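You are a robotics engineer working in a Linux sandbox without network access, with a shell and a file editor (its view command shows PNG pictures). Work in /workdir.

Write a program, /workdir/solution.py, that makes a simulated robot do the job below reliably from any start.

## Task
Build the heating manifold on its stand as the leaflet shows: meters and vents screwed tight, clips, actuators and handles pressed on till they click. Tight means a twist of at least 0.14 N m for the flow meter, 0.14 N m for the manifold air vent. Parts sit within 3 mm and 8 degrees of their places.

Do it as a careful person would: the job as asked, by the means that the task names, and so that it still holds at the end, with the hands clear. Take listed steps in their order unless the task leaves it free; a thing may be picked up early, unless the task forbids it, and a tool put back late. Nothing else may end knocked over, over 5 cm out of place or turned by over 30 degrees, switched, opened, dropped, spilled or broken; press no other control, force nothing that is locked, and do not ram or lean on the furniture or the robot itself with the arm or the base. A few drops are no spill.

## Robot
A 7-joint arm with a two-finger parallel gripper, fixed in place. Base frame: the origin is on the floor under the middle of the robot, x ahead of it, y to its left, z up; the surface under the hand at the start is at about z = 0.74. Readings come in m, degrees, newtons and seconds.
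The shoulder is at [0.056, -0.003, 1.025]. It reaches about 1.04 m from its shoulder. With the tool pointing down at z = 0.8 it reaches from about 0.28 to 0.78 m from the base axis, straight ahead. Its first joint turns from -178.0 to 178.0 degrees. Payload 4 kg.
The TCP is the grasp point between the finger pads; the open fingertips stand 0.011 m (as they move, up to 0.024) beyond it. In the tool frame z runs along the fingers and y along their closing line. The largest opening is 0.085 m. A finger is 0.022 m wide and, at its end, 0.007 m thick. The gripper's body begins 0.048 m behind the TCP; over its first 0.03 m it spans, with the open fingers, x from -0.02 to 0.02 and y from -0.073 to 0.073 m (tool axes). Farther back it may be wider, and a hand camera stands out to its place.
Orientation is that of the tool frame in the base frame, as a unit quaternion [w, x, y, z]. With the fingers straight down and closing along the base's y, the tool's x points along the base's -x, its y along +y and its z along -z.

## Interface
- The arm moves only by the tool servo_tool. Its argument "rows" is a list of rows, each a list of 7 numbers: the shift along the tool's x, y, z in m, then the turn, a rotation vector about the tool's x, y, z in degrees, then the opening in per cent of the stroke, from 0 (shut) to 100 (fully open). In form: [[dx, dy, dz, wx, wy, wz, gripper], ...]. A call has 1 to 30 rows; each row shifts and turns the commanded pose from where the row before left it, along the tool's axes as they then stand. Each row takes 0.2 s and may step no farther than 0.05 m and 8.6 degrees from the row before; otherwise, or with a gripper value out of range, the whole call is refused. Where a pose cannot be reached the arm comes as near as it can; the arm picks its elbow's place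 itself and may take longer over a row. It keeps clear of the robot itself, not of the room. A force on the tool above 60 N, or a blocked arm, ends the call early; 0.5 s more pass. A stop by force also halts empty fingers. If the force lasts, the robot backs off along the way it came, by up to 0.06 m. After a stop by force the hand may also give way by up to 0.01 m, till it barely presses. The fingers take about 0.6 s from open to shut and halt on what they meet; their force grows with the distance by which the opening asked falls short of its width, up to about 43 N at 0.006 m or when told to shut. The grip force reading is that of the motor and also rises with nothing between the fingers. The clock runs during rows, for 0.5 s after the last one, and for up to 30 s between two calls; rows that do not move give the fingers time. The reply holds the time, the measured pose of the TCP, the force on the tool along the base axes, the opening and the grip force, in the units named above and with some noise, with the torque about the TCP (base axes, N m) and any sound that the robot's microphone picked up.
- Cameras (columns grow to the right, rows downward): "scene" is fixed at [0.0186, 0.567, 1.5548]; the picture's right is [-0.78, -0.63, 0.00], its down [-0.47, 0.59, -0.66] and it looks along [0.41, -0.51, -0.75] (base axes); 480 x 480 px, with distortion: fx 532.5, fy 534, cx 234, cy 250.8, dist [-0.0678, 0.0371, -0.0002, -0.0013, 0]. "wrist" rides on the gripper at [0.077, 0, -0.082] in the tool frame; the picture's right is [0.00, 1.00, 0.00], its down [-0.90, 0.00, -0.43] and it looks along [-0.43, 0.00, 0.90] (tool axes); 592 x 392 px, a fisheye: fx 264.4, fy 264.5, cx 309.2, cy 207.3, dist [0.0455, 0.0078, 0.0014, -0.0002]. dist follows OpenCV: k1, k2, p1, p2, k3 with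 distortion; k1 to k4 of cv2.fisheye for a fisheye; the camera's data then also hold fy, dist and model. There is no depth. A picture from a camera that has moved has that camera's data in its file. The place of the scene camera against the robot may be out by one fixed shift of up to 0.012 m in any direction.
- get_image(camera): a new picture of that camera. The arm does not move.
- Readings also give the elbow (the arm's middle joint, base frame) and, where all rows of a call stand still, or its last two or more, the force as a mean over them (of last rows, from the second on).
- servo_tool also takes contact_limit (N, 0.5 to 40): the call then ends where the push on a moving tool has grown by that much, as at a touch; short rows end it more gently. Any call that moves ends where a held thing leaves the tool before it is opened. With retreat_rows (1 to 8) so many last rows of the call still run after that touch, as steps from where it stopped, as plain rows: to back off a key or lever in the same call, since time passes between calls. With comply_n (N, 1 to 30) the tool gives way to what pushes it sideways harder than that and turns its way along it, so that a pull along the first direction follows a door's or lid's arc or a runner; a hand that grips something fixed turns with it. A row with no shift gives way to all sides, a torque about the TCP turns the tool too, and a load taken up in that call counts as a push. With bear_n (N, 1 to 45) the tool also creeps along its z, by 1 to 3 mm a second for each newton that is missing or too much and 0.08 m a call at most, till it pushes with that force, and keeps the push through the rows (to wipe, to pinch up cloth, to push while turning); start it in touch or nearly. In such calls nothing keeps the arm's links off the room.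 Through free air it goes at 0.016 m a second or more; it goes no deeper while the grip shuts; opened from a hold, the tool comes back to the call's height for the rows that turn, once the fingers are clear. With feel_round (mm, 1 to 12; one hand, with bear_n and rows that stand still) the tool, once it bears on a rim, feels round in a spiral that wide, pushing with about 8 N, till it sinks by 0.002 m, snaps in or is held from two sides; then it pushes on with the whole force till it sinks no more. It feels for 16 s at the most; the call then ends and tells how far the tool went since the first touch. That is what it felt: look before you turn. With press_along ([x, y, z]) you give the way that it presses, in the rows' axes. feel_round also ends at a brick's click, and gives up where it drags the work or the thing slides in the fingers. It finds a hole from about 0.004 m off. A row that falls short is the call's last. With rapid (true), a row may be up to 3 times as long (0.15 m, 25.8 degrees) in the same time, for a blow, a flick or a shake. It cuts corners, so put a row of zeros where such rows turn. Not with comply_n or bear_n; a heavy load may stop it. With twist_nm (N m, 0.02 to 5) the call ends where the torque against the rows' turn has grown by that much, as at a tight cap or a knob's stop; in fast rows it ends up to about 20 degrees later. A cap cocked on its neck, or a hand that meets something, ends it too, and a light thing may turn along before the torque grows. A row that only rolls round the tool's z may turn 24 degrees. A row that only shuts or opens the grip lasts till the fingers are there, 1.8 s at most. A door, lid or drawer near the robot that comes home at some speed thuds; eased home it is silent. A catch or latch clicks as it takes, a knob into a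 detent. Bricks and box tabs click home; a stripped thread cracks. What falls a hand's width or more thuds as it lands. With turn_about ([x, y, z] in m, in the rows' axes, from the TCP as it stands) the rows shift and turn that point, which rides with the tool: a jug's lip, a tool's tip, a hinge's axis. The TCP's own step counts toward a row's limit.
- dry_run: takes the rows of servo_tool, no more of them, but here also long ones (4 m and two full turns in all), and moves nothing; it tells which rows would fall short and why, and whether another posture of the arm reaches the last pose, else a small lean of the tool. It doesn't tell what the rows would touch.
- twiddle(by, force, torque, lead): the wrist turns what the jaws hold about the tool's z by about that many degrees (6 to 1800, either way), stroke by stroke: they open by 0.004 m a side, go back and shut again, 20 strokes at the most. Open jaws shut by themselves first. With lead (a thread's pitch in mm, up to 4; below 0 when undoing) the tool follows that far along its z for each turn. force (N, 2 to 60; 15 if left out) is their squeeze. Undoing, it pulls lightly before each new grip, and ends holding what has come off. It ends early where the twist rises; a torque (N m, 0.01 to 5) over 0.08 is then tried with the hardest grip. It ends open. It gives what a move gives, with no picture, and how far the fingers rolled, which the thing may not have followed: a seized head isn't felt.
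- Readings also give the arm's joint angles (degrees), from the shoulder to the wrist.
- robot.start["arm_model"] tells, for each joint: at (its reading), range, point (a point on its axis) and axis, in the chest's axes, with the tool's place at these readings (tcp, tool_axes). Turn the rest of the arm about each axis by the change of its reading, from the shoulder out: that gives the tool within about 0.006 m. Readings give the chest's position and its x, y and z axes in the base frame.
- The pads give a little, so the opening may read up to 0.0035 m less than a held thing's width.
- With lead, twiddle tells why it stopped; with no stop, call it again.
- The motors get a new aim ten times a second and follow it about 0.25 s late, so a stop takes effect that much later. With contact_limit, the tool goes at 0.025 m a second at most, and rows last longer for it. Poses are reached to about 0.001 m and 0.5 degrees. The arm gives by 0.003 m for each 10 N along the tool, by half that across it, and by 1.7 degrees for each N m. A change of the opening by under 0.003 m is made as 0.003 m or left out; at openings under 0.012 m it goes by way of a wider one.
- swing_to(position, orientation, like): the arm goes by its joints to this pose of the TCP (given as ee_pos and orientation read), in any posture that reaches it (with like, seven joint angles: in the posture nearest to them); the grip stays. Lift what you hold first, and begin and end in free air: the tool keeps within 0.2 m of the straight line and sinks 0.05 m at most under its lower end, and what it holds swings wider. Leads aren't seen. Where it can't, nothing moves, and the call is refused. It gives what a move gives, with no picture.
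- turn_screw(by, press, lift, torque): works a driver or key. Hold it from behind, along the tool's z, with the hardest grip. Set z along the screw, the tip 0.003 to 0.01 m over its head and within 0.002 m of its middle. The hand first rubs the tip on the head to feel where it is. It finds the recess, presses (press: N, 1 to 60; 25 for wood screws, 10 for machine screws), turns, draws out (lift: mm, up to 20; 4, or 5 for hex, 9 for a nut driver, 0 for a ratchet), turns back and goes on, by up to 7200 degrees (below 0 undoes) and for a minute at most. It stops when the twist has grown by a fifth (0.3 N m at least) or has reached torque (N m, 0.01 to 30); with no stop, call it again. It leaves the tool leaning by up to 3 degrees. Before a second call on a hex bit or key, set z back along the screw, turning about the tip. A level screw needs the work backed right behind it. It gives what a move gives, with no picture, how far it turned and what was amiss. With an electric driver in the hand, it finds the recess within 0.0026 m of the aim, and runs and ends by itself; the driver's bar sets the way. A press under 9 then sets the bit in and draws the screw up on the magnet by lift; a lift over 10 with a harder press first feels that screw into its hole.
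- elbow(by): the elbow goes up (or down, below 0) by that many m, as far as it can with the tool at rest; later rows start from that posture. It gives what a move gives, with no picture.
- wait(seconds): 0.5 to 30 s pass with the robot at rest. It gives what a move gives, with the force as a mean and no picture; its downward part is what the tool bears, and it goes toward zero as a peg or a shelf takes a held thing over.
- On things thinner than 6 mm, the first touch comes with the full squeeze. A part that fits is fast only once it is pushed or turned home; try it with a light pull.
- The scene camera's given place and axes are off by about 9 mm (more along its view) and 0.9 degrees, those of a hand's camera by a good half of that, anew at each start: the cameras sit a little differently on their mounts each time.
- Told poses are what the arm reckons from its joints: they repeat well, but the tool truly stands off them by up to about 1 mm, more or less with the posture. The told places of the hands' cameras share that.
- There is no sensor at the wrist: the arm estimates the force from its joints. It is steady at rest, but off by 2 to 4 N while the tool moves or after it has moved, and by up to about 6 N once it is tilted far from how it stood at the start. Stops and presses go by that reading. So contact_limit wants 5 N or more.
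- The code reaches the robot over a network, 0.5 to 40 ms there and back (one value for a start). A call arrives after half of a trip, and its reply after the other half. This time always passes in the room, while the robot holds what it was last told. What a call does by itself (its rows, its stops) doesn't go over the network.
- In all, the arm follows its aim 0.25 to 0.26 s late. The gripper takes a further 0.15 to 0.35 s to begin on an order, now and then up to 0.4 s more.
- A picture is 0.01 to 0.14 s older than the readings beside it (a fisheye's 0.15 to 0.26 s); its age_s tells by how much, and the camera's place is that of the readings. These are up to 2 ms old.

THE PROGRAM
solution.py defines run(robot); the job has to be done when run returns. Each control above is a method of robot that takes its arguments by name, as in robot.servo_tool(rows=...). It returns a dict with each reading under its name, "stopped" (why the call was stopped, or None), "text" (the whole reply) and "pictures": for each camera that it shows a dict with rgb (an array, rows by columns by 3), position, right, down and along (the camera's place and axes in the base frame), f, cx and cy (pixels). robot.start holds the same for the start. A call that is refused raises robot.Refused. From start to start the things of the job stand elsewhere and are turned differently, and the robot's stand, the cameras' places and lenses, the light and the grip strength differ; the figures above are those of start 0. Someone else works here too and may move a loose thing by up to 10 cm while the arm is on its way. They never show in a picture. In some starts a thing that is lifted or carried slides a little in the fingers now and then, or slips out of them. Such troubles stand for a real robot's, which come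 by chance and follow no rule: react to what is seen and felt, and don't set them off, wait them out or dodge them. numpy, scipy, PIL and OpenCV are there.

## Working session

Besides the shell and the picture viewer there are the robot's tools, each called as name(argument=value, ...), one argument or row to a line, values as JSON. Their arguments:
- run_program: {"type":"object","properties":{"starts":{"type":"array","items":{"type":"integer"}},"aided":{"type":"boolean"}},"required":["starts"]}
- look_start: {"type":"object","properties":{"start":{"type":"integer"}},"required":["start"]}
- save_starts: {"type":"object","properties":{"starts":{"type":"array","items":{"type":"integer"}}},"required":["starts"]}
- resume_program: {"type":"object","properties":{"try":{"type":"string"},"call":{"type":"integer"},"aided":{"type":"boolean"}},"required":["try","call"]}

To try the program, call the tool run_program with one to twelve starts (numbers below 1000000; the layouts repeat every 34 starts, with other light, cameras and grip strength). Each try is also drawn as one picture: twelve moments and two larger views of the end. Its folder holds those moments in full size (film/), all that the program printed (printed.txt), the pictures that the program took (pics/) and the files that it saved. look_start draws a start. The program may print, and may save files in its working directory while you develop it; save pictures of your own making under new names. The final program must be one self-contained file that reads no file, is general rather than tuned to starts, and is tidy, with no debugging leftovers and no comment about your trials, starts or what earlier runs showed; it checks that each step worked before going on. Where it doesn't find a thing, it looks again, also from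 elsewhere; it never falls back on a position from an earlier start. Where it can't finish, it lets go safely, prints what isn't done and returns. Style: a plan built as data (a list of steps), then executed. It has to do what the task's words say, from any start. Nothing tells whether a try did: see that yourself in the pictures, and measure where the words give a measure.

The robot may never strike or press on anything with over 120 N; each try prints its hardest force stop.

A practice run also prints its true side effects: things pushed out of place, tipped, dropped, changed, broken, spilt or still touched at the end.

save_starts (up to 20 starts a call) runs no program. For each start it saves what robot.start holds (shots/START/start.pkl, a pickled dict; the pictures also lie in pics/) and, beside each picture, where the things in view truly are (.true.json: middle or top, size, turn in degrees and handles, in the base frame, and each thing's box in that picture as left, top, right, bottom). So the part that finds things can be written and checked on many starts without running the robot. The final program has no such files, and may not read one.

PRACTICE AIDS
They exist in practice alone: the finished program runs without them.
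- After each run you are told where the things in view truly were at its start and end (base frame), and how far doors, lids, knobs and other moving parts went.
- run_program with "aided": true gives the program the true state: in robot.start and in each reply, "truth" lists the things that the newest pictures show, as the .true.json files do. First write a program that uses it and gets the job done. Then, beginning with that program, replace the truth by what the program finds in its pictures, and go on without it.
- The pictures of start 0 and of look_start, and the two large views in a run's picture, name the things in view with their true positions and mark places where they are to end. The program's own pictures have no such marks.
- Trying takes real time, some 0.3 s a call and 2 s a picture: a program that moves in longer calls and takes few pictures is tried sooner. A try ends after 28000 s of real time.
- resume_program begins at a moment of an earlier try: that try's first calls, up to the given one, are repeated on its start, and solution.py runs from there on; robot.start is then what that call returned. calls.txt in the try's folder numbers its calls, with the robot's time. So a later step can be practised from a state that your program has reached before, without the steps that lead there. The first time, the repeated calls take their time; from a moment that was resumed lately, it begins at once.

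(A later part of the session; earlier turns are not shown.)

View /workdir/tmp/m.png

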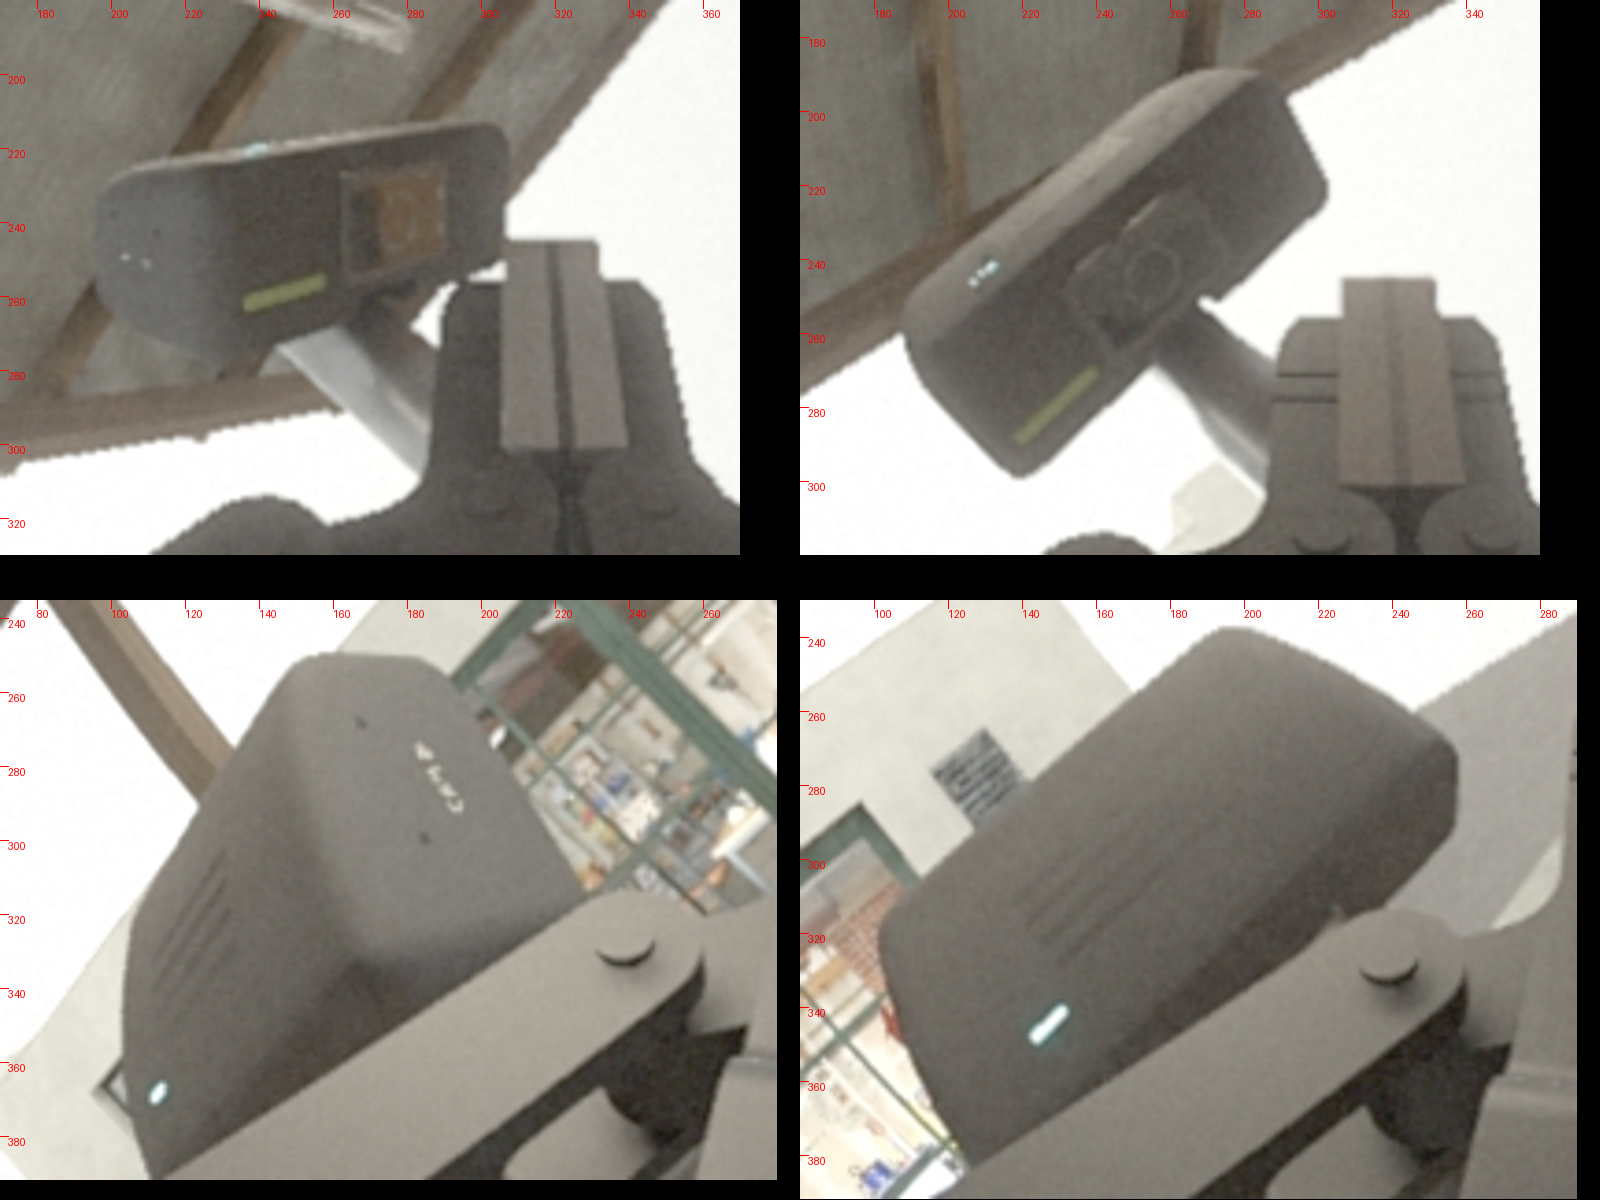

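```bash
cd /workdir; ls; wc -l src/*
```

```text
dev
pics
py
runs
shots
solution.py
solution_v10.py
solution_v8.py
solution_v9.py
src
src_v1
src_v10
src_v2
src_v3
src_v4
src_v5
src_v6
src_v7
src_v8
src_v9
start0
tmp
   217 src/a_geom.py
   162 src/b_parts.py
   196 src/c_vision.py
   391 src/d_arm.py
   263 src/e_plan.py
   328 src/f_find.py
   265 src/g_scene.py
   350 src/h_hand.py
   270 src/i_job.py
  2442 total
[29 Dec 16:55] Run 031 (12 starts, 2 h): programs run IN MY SANDBOX -> 7 died of OOM (4 GB). Must cut memory (<250MB each). Results: 21 ok; 2 (return bar reversed), 6 (far clip), 7 (red handle lost), 9 (clips unpickable) failed.
[29 Dec] fixed: memory 300MB, bar flip (BAR_ENDS), duplicates, no hub grip (wedges on finger), push replaces drag. Batch 032 = 0,1,2,4,5,6,7,8,9; dev/mon.sh = memory monitor; dev/slips.py, dev/tr.py (truth per pic), dev/sv.py+t3 (offline survey test), dev/ex.py
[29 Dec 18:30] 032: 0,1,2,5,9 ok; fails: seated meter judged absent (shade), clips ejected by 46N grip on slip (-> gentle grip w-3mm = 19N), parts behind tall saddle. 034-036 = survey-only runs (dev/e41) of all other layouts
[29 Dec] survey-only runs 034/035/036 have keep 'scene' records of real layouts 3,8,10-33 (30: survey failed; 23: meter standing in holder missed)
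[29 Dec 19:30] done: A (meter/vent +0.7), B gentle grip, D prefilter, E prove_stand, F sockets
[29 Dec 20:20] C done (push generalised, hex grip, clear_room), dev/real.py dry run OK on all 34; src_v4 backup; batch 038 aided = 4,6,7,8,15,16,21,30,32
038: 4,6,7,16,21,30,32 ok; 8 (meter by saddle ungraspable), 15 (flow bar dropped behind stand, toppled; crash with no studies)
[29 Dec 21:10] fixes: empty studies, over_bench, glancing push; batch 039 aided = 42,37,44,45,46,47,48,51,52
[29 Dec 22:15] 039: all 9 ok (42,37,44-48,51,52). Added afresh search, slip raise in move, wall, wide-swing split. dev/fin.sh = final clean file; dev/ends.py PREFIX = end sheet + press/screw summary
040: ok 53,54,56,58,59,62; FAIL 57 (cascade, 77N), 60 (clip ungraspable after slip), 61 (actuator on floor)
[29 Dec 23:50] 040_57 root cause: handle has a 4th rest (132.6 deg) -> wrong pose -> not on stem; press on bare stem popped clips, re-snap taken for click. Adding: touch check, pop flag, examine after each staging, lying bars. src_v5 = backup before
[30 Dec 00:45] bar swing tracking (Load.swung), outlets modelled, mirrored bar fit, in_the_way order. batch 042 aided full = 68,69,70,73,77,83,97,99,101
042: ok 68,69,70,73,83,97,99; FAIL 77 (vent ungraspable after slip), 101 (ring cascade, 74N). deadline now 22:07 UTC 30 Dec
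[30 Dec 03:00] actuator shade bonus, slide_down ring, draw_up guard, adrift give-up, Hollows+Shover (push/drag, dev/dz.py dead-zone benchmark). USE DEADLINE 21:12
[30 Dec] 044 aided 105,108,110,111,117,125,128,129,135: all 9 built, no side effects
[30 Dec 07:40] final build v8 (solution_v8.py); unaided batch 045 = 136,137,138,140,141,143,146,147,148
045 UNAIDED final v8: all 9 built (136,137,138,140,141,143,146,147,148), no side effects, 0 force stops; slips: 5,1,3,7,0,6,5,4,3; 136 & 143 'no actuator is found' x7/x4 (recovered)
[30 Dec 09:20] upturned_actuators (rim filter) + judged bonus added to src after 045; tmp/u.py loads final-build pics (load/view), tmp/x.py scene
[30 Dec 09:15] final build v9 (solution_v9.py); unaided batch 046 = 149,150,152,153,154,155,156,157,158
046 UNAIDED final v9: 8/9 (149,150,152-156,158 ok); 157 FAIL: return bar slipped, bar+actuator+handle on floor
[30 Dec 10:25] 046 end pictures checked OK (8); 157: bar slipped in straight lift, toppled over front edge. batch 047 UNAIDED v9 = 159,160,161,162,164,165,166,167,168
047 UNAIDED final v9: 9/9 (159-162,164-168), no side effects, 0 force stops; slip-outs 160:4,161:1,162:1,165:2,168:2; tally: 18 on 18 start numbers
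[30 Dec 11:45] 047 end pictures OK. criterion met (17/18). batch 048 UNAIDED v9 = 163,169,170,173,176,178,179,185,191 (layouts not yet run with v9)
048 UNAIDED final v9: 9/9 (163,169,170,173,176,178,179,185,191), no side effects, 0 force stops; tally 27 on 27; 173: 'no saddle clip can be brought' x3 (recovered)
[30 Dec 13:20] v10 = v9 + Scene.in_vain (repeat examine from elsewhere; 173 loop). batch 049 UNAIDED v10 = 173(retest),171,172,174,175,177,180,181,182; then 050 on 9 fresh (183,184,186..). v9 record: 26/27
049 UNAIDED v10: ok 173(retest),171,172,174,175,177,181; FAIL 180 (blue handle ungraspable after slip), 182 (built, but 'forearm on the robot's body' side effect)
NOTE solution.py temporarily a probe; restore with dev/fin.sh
solution.py restored to v10
[30 Dec 17:30] 180: handle propped on board (tilt 8) -> Shover judges destination with tilted pose -> fix: settle it. 182: mast HEAD not modelled (photos runs/050_start182/pics 24,32,44,50); swing refused twice, split quarter swing blocked.
```

```bash
cd /workdir; cat src/d_arm*
```

```text
# ---------------------------------------------------------------- the arm's postures

SHOULDER, UPPER_ARM, FOREARM, WRIST_TO_TCP = np.array([0.06, 0, 1.0248]), 0.4208, 0.3144, 0.3095
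JOINT_LOW, JOINT_HIGH = np.array([[-175, -126, -175, 6, -175, -117, -175], [175, 126, 175, 145, 175, 117, 175]])
FLANGE = np.diag([-1.0, -1, 1])
MAST = np.array([-0.11, 0.14])
DOWN = turn(X, 180)


def spun(axis, radians):
    K, a = np.cross(np.eye(3), axis), np.asarray(radians)[..., None, None]
    return np.eye(3) + np.sin(a) * K + (1 - np.cos(a)) * (K @ K)


def tool_and_forearm(joints):
    """Tool poses, and points along the forearm, for an array of joint angles."""
    q = np.radians(joints).T
    upper = spun(Z, q[0]) @ spun(Y, q[1])
    fore = upper @ spun(Z, -q[2]) @ spun(Y, q[3])
    hand = fore @ spun(Z, -q[4]) @ spun(Y, q[5]) @ spun(Z, -q[6]) @ FLANGE
    forearm = (SHOULDER + UPPER_ARM * upper[:, :, 2])[:, None] + np.linspace(0, FOREARM, 8)[:, None] * fore[:, None, :, 2]
    T = np.tile(np.eye(4), (len(joints), 1, 1))
    T[:, :3, :3], T[:, :3, 3] = hand, forearm[:, -1] + WRIST_TO_TCP * hand[:, :, 2]
    return T, forearm


def clear_of_mast(forearm):
    return np.linalg.norm(forearm[..., :2] - MAST, axis=-1).min(-1) > 0.172


def postures(tools):
    """Joint angles that reach each tool pose, one set per place of the elbow, and how awkward each is (inf: no)."""
    swivel, shoulder, wrist = np.array(list(itertools.product(range(-45, 46, 15), (1, -1), (1, -1)))).T
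    to = (tools[:, :3, 3] - WRIST_TO_TCP * tools[:, :3, 2] - SHOULDER)[:, None]
    d, u = np.linalg.norm(to, axis=-1), unit(to)
    up = unit(Z - u * u[..., 2:])
    lift = np.arccos(((UPPER_ARM ** 2 + d * d - FOREARM ** 2) / (2 * UPPER_ARM * d)).clip(-1, 1))[..., None]
    s = np.radians(swivel)[:, None]
    e = u * np.cos(lift) + np.sin(lift) * (up * np.cos(s) + np.cross(u, up) * np.sin(s))
    q1, q2 = np.arctan2(shoulder * e[..., 1], shoulder * e[..., 0]), shoulder * np.arccos(e[..., 2].clip(-1, 1))
    upper = spun(Z, q1) @ spun(Y, q2)
    f = np.einsum("nkji,nkj->nki", upper, to - e * UPPER_ARM)
    q3 = -np.arctan2(f[..., 1], f[..., 0])
    q4 = np.arccos(((d * d - UPPER_ARM ** 2 - FOREARM ** 2) / (2 * UPPER_ARM * FOREARM)).clip(-1, 1)) + 0 * q3
    M = (upper @ spun(Z, -q3) @ spun(Y, q4)).swapaxes(-1, -2) @ (tools[:, None, :3, :3] @ FLANGE)
    q5, q6 = -np.arctan2(wrist * M[..., 1, 2], wrist * M[..., 0, 2]), wrist * np.arccos(M[..., 2, 2].clip(-1, 1))
    q = np.degrees(np.stack([q1, q2, q3, q4, q5, q6, -np.arctan2(wrist * M[..., 2, 1], -wrist * M[..., 2, 0])], -1))
    room = np.minimum(q - JOINT_LOW, JOINT_HIGH - q).min(-1)
    cost = np.abs(swivel) / 45 + np.abs(q[..., 2]) / 120 + (np.abs(q[..., 4]) / 130) ** 2 + 2 * ramp(-room, -22, -4) ** 2
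    forearm = SHOULDER + np.linspace(e * UPPER_ARM, to, 5, axis=-2)
    return q, np.where((room > 4) & (e[..., 0] > -0.15) & clear_of_mast(forearm), cost, np.inf)


def plumb_postures(tools, rise):
    """The best posture at each tool pose that also serves for a straight move up by rise, and its awkwardness."""
    (q, low), (above, high) = postures(tools), postures(shift(z=rise) @ tools)
    cost = np.where(np.abs(above - q).max(-1) < 60, np.maximum(low, high), np.inf)
    best = np.arange(len(tools)), cost.argmin(1)
    return q[best], cost[best]


def nearest_posture(tool, joints):
    q, cost = (a[0] for a in postures(tool[None]))
    cost = cost + np.abs(q - joints).sum(1) / 40
    return q[cost.argmin()] if np.isfinite(cost.min()) else None


# ---------------------------------------------------------------- the hand and what is in its way

STROKE = 0.085
HOVER = 0.05                            # how far over a thing the fingers open and shut


def fingertip(width):
    """How far the fingertips stand beyond the TCP."""
    return float(np.interp(width, [0, 0.021, 0.042, 0.06, 0.085], [0.024, 0.0235, 0.0215, 0.018, 0.011]))


@functools.lru_cache(None)
def finger_shapes(width_mm):
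    """The fingers and the links behind them."""
    h, tip, wide = width_mm / 2, fingertip(width_mm * MM) / MM, 61 + 12 * width_mm / 85
    finger = [(h, tip), (h + 7, tip), (h + 13.5, tip - 12), (h + 13.5, tip - 42), (h, tip - 42)]
    link = [(h + 2, tip - 39), (h + 16, tip - 39), (h + 32, tip - 48), (wide, -62), (wide, -85), (4, -85), (4, -55)]
    link = cv2.convexHull(np.float32(link))[:, 0]
    return [Shape([Solid("vague", np.array(side) * (k, 1), -half, half, "x") for k in (1, -1)])
            for side, half in ((finger, 11), (link, 19.5))]


@functools.lru_cache(None)
def hand_in_view(width_mm):
    """All that the hand may hide from its camera."""
    h, tip = width_mm / 2, fingertip(width_mm * MM) / MM
    pads = [box("vague", 13, (k * (h - 1), k * (h + 13)), (tip - 45, tip + 1)) for k in (1, -1)]
    return [*finger_shapes(width_mm), Shape(pads + [box("vague", 21, 44, (-90, -44))])]


HAND_BODY = Shape([box("vague", 21, 42, (-100, -48)), rod("vague", 80, -140, -85, sides=12),
                   rod("vague", 96, -350, -140, sides=12), box("vague", (-55, -30), 19, (-122, -82)),
                   box("vague", (30, 100), 16, (-116, -80)), box("vague", (35, 82), 48, (-167, -138))])


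@functools.lru_cache(None)
def hand_points(narrow_mm, wide_mm):
    """Points on the fingers and on the rest of the hand, as it opens from one width to the other."""
    (fingers, links), (open_fingers, open_links) = finger_shapes(narrow_mm), finger_shapes(wide_mm)
    return (np.vstack([fingers.skin(4), open_fingers.skin(4)]),
            np.vstack([links.skin(12), open_links.skin(6), HAND_BODY.skin(14)]))


def lowest_of_hand(tools, width):
    """For each tool pose, the height of the hand's lowest point."""
    corners = np.vstack([shape.corners for shape in (*finger_shapes(round(width / MM)), HAND_BODY)])
    return (tools[:, 2, :3] @ corners.T).min(1) + tools[:, 2, 3]


class Terrain:
    """The height of the highest thing over each spot of the bench, and the tool poses at which something went wrong."""
    CELL, CORNER, SIZE = 0.002, np.array([-0.2, -1.1]), (750, 1100)

    def __init__(self, bodies, mishaps=(), height=lambda bottom, top: top):
        self.heights, self.swollen = np.full(self.SIZE, BENCH, np.float32), {}
        self.bodies, self.mishaps = bodies, mishaps
        for shape, T in bodies:
            for solid in shape.solids:
                cells = self.cells(apply(T, solid.corners))
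                (i0, j0), (i1, j1) = np.min(cells, 1), np.max(cells, 1) + 1
                xy = np.stack(np.mgrid[i0:i1, j0:j1], -1) * self.CELL + self.CORNER
                n = solid.normals @ T[:3, :3].T
                z = (solid.offsets + n @ T[:3, 3] + 0.5 * MM - xy @ n[:, :2].T) / np.where(abs(n[:, 2]) < 1e-6, 1e-6, n[:, 2])
                upper = n[:, 2] > -1e-6
                bottom, top, patch = z[..., ~upper].max(-1), z[..., upper].min(-1), self.heights[i0:i1, j0:j1]
                np.maximum(patch, np.where(top >= bottom, height(bottom, top), 0), out=patch)

    def cells(self, points):
        return tuple(((points[..., k] - self.CORNER[k]) / self.CELL + 0.5).astype(int).clip(0, self.SIZE[k] - 1) for k in (0, 1))

    def under(self, points, margin_mm=0):
        """The greatest height within a margin of each point."""
        if margin_mm not in self.swollen:
            n = int(margin_mm * MM / self.CELL) * 2 + 1
            tenths = np.int16(self.heights / (0.1 * MM) + 0.5)
            self.swollen[margin_mm] = cv2.dilate(tenths, cv2.getStructuringElement(cv2.MORPH_ELLIPSE, (n, n)))
        return self.swollen[margin_mm][self.cells(points)] * np.float32(0.1 * MM)

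    def over(self, points, margin_mm):
        return points[..., 2] - self.under(points, margin_mm)

    def gap(self, tools, points, margin_mm):
        """For each tool pose, how far points that ride with it stay above all things within a margin."""
        placed = points.astype(np.float32) @ np.float32(tools[:, :3, :3]).swapaxes(1, 2) + np.float32(tools[:, None, :3, 3])
        return self.over(placed, margin_mm).min(1)

    def room_for_hand(self, tools, narrow=0, wide=0):
        """The numbers of the tool poses in which the hand touches nothing as it opens from one width to the other."""
        (fingers, body), k = hand_points(round(narrow / MM), round(wide / MM)), np.arange(len(tools))
        for points, least in ((fingers[::25], 1.2), (body[::25], 3), (fingers, 1.2), (body, 3)):
            k = k[self.gap(tools[k], points, 2) > least * MM]
        return k

    def arm_clear(self, joints):
        forearm = tool_and_forearm(joints)[1]
        return ((forearm[..., 2] - self.under(forearm, 60)).min(1) > 0.06) & clear_of_mast(forearm)

    def strain(self, tools, narrow, wide, rise=0.06):
        """How tight and awkward it is to lower the hand to each pose (inf: it can't be done), and its joint angles."""
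        fingers, body = hand_points(round(narrow / MM), round(wide / MM))
        cost, joints = np.full(len(tools), np.inf), np.zeros((len(tools), 7))
        k = self.room_for_hand(tools, narrow, wide)
        between = np.array(list(itertools.product((-0.011, 0, 0.011), np.linspace(-wide / 2, wide / 2, 15), [fingertip(0)])))
        k = k[self.gap(shift(z=HOVER) @ tools[k], between, 4) > 3 * MM]
        if len(k):
            joints[k], cost[k] = plumb_postures(tools[k], rise)
            k = k[np.isfinite(cost[k])]
        if len(k):
            cost[k] += np.where(self.arm_clear(joints[k]), 0, np.inf)
            high, round_about = tools[k].copy(), self.under(tools[k, :3, 3], 60)
            high[:, 2, 3] = np.maximum(high[:, 2, 3], np.maximum(BENCH + 0.18, round_about + 0.07))
            cost[k] += np.where(round_about > BENCH + 0.08, 4, 2) * np.isinf(postures(high)[1].min(1))
            for points, margin, least, weight in ((body[::3], 4, 4, 2), (body[::3], 8, 7, 1.5), (body[::3], 14, 14, 0.5),
                                                  (fingers, 4, 1, 1.5), (fingers, 8, 1, 0.5)):
                cost[k] += weight * (self.gap(tools[k], points, margin) < least * MM)
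        for tool in self.mishaps:
            cost += (np.abs(tools - tool)[:, :2] * (1, 1, 1, 12) < 0.35).all((1, 2))
        return cost, joints


class Hollows(Terrain):
    """A terrain in which the room beneath what overhangs counts as free."""
    LOW, MIRROR = BENCH + 0.015, 2 * BENCH + 0.5

    def __init__(self, terrain):
        self.top = terrain
        self.ground = Terrain(terrain.bodies, height=lambda bottom, top: top * (bottom < self.LOW))
        self.roof = Terrain(terrain.bodies, height=lambda bottom, top: (self.MIRROR - bottom) * (bottom >= self.LOW))

    def over(self, points, margin_mm):
        top, ground, roof = (layer.under(points, margin_mm) for layer in (self.top, self.ground, self.roof))
        z = points[..., 2]
        return np.maximum(z - top, np.minimum(z - ground, self.MIRROR - roof - z))


# ---------------------------------------------------------------- moving

NO_LOAD = np.zeros((0, 3))


class Setback(Exception):
    """Something did not go as planned; the step is tried anew from what the cameras then show."""


TROUBLES = Setback, ValueError, IndexError, cv2.error       # also a sum that does not work out is a setback


class Arm:
    def __init__(self, robot):
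        self.robot, self.heard, self.popped, self.load = robot, "", False, NO_LOAD
        self.read(robot.start)
        self.aim, self.bound_for, self.opening = self.tool, self.tool, self.width

    def read(self, reply):
        w, x, y, z = reply["orientation"]
        self.tool = pose(reply["ee_pos"], Rotation.from_quat([x, y, z, w]).as_matrix())
        self.joints, self.force = np.array(reply["joint angles"]), np.array(reply["contact_force"])
        self.width, self.squeeze = reply["gripper_width"], reply["gripper_force"]
        sounds = "".join(line for line in reply["text"].split("\n") if line.startswith("heard"))
        self.heard, self.popped = self.heard + sounds, self.popped or "pop" in sounds
        return reply

    def order(self, control, **arguments):
        try:
            return self.read(control(**arguments))
        except self.robot.Refused as refusal:
            raise Setback(str(refusal)) from None

    def rows(self, steps, **options):
        grip = float(np.clip(self.opening / STROKE * 100, 0, 100))
        return self.order(self.robot.servo_tool, rows=[[*map(float, step), grip] for step in steps], **options)

    def hold(self, count=2, **options):
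        return self.rows([np.zeros(6)] * count, **options)

    def jaws(self, opening):
        self.opening = opening
        self.hold(2)

    def move(self, goal, step=0.03, **options):
        """Straight to a pose. Returns why it was stopped, or None."""
        way = goal[:3, 3] - self.aim[:3, 3]
        spin = Rotation.from_matrix(self.aim[:3, :3].T @ goal[:3, :3]).as_rotvec()
        n = int(np.clip(max(np.linalg.norm(way) / step, np.degrees(np.linalg.norm(spin)) / 6) + 1, 1, 29))
        axes = self.aim[:3, :3] @ Rotation.from_rotvec(np.outer(np.arange(n), spin / n)).as_matrix()
        steps = [np.r_[way / n @ R, np.degrees(spin / n)] for R in axes]
        stopped = self.rows(steps + [np.zeros(6)], **options)["stopped"]
        astray = np.linalg.norm(self.tool[:3, 3] - goal[:3, 3]) > 3 * MM
        self.aim = self.tool if stopped or astray else goal
        if "left the tool" in (stopped or ""):
            raise Setback(stopped)
        return stopped

    def rise(self, height, step=0.015):
        goal = shift(z=height) @ self.tool
        self.move(shift(z=height) @ self.aim, step)
        if goal[2, 3] - self.tool[2, 3] > 4 * MM:
            self.move(goal, step)

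    def settle(self, goal):
        """To a nearby pose in free air, as exactly as the joints' steps allow."""
        self.move(goal, 0.01)
        for _ in range(5):
            miss = goal[:3, 3] - self.tool[:3, 3]
            if np.linalg.norm(miss[:2]) < 0.35 * MM and abs(miss[2]) < MM:
                return
            if np.linalg.norm(miss) > 4 * MM:
                raise Setback("the hand does not get to its place")
            self.move(pose(0.7 * miss) @ self.aim)

    def lower(self, depth, force=7):
        """Straight down till it touches, by depth at the most. Returns whether it touched."""
        return bool(self.move(shift(z=-depth) @ self.aim, 0.003, contact_limit=force))

    def swing(self, goal, joints, splits=2):
        """By the joints to a pose; a long way, or one that is refused, is taken in halves."""
        if np.abs(joints - self.joints).max() < 170:
            x, y, z, w = Rotation.from_matrix(goal[:3, :3]).as_quat()
            with contextlib.suppress(self.robot.Refused):
                reply = self.read(self.robot.swing_to(position=goal[:3, 3].tolist(), orientation=[w, x, y, z], like=joints.tolist()))
                self.aim = self.tool if reply["stopped"] else goal
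                if reply["stopped"]:
                    raise Setback(reply["stopped"])
                return
        if not splits:
            raise Setback("the arm can't swing there")
        middle = (self.joints + joints) / 2
        self.swing(tool_and_forearm(middle[None])[0][0], middle, splits - 1)
        self.swing(goal, joints, splits - 1)

    def swing_clear(self, terrain, start, end, snug):
        """Whether the joints may go straight from start to end; snug (0 to 2) allows less room near both ends."""
        joints = np.linspace(start, end, int(np.abs(end - start).max() / (1 if snug else 2.5)) + 3)
        tools = tool_and_forearm(joints)[0]
        p = tools[:, :3, 3]
        chord = unit(p[-1] - p[0])
        if p[:, 2].min() < min(p[0, 2], p[-1, 2]) - 0.04 or np.linalg.norm(np.cross(p - p[0], chord), axis=1).max() > 0.17:
            return False
        fingers, body = hand_points(round(self.width / MM), round(self.width / MM))
        points = np.vstack([fingers[::12], body[::5], self.load])
        away = np.minimum(np.linalg.norm(p - p[0], axis=1), np.linalg.norm(p - p[-1], axis=1))
        level = np.minimum(snug, (away < 0.07) * 1 + (away < 0.04))
        return terrain.arm_clear(joints)[level < 2].all() and all((terrain.gap(tools[level == i], points, margin) > least * MM).all()
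                                                                  for i, (margin, least) in enumerate(((24, 18), (8, 10), (2, 3))))

    def way(self, terrain, start, end, snug, splits=2):
        """The postures by which the joints may go from start to end, or none; split where the tool would dip or swing wide."""
        if self.swing_clear(terrain, start, end, snug):
            return [end]
        middle = (start + end) / 2
        first, tool, last = tool_and_forearm(np.array([start, middle, end]))[0]
        bulge = (tool - (first + last) / 2)[:3, 3]
        if snug == 2 and splits and bulge[2] > -0.005 and np.linalg.norm(bulge) > 0.15:
            stop = middle
        else:
            stop = nearest_posture(shift(z=0.01 - bulge[2]) @ tool, middle) if splits and bulge[2] < -0.005 else None
        if stop is None or np.abs(stop - middle).max() > 40:
            return []
        there = self.way(terrain, start, stop, snug, splits - 1)
        onward = there and self.way(terrain, stop, end, snug, splits - 1)
        return onward and there + onward

    def ladder(self, terrain, tool, joints):
        """Costs, poses and postures at which a swing may begin or end: over a pose, or aslant where the reach ends."""
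        rungs, inward = [(0, tool, joints)], unit((SHOULDER - tool[:3, 3]) * (1, 1, 0))
        for way in (Z, Z + inward, Z - inward):
            last = joints
            for height in np.arange(1, 8 if way is Z else 5) * 0.04:
                q = nearest_posture(pose(way * height) @ tool, last)
                if q is None or np.abs(q - last).max() > 50 or way is not Z and not self.swing_clear(terrain, last, q, 1):
                    break
                rungs.append((height * np.linalg.norm(way), pose(way * height) @ tool, last := q))
            if len(rungs) > 5:
                break
        return rungs

    def beyond(self, rungs):
        """Postures higher than a ladder goes, with the tool turned outward so that the wrist need not bend so far."""
        _, top, joints = max(rungs, key=lambda rung: rung[1][2, 3])
        for lift, tilt in ((0.06, 12), (0.12, 24)) if top[2, 3] < BENCH + 0.25 else ():
            tool = pose(top[:3, 3] + Z * lift) @ turn(np.cross(top[:3, 3] - SHOULDER, Z), tilt) @ pose(axes=top[:3, :3])
            if (q := nearest_posture(tool, joints)) is not None:
                yield q

    def route(self, terrain, goal, joints):
        """The lowest free way to a pose: where to rise to, the postures to swing through, and where that ends."""
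        starts, ends = self.ladder(terrain, self.tool, self.joints), self.ladder(terrain, goal, joints)
        here, there = (heading(T[:3, 3] - WRIST_TO_TCP * T[:3, 2] - SHOULDER) for T in (self.tool, goal))
        stops = [np.array([here + s * (there - here), *posture, self.joints[6] + s * (joints[6] - self.joints[6])])
                 for posture in ((25, 0, 95, 0, 60), (35, 0, 65, 0, 80), (12, 0, 85, 0, 83)) for s in (0.5, 1, 0)]
        stops += [*self.beyond(starts), *self.beyond(ends)]
        for snug in range(3):
            for (_, up, start), (_, down, end) in sorted(itertools.product(starts, ends), key=lambda pair: (
                    pair[0][0] + pair[1][0] + 2 * max(pair[0][1][2, 3], pair[1][1][2, 3]))):
                if way := self.way(terrain, start, end, snug):
                    return up, way, down
            out = [(cost, up, way) for q in stops for cost, up, start in starts if (way := self.way(terrain, start, q, snug))]
            back = [(cost, down, [q] + way) for q in stops for cost, down, end in ends if (way := self.way(terrain, q, end, snug))]
            for (_, up, first), (_, down, last) in sorted(itertools.product(out, back), key=lambda pair: (
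                    pair[0][0] + pair[1][0] + np.abs(pair[0][2][-1] - pair[1][2][0]).sum() / 200)):
                if self.swing_clear(terrain, first[-1], last[0], snug):
                    return up, first + last[first[-1] is last[0]:], down
        keep('noway', terrain.heights.astype(np.float16), self.tool, self.joints, self.width, self.load, goal, joints)  # DBG
        raise Setback("no free way for the arm")

    def travel(self, terrain, goal, joints):
        """Up as far as needed, across by the joints, and down."""
        self.bound_for, joints = goal, nearest_posture(goal, joints)
        if joints is None:
            raise Setback("a place is out of reach")
        for _ in range(5):
            up, way, down = self.route(terrain, goal, joints)
            if up is self.tool:
                break
            self.move(pose((up - self.tool)[:3, 3]) @ self.aim, 0.025)
        else:
            raise Setback("the hand does not get high enough")
        for q in way[:-1]:
            self.swing(tool_and_forearm(q[None])[0][0], q)
        self.swing(down, way[-1])
        if down is not goal and (stopped := self.move(goal, 0.02)):
            raise Setback(stopped)
```

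```bash
cd /workdir; ls runs | tail -14; ls runs/049_start182 | head; sed -n 1244,1258p runs/049_start182/calls.txt | cut -c1-420; cat runs/049_start182/printed.txt | head -30; ls runs/050_start182 runs/051*; cat tmp/u.py
```

```text
048_start179
048_start185
048_start191
049_start171
049_start172
049_start173
049_start174
049_start175
049_start177
049_start180
049_start181
049_start182
050_start182
051_start182
calls.txt
film
film.png
pics
printed.txt
solution.py
1244 2197.3 s servo_tool
1245 2198.8 s servo_tool
1246 2199.8 s servo_tool
1247 2200.8 s wait
1248 2200.8 s get_image
1249 2202.4 s servo_tool
1250 2203.7 s servo_tool
1251 2204.9 s servo_tool
1252 2211.7 s swing_to
1253 2214.3 s servo_tool
1254 2215.3 s wait
1255 2215.3 s get_image
1256 2220.9 s swing_to
1257 2221.9 s wait
1258 2222.0 s get_image
Setback: stopped in row 4: the held thing left the tool; the commanded pose is now the measured one
Setback: stopped in row 4: the held thing left the tool; the commanded pose is now the measured one
Setback: the arm was blocked (forearm on the robot's body); the commanded pose is now the measured one
Setback: the fingers did not close well on the lock ring
Setback: the held thing left the tool; the commanded pose is now the measured one
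The manifold is built.
runs/050_start182:
calls.txt
film
film.png
pics
printed.txt
solution.py

runs/051_start182:
calls.txt
film
film.png
printed.txt
solution.py
import sys,glob,json,re,os
sys.path.insert(0,'/workdir')
from dev.lib import *
from PIL import Image, ImageDraw
def load(run):
    out=[]
    for f in sorted(glob.glob('/workdir/runs/%s/pics/*_wrist.json'%run),key=lambda p:int(os.path.basename(p).split('_')[0])):
        d=json.load(open(f)); d['n']=int(os.path.basename(f).split('_')[0]); d['file']=f[:-4]+'png'; out.append(d)
    return out
def view(d,mount=CAMERA):
    d=dict(d); d['rgb']=np.array(Image.open(d['file']).convert('RGB'))
    axes=np.array([d['right'],d['down'],d['along']]).T@CAMERA[:3,:3].T
    return View(d,np.array(d['position'])-axes@CAMERA[:3,3],0,mount)
if __name__=='__main__':
    for run in ('045_start136','045_start143'):
        D=load(run); print(run,len(D),[d['n'] for d in D[-12:]])
        print([(d['n'],np.int32(np.array(d['position'])*1000).tolist()) for d in D[-22:]])
```

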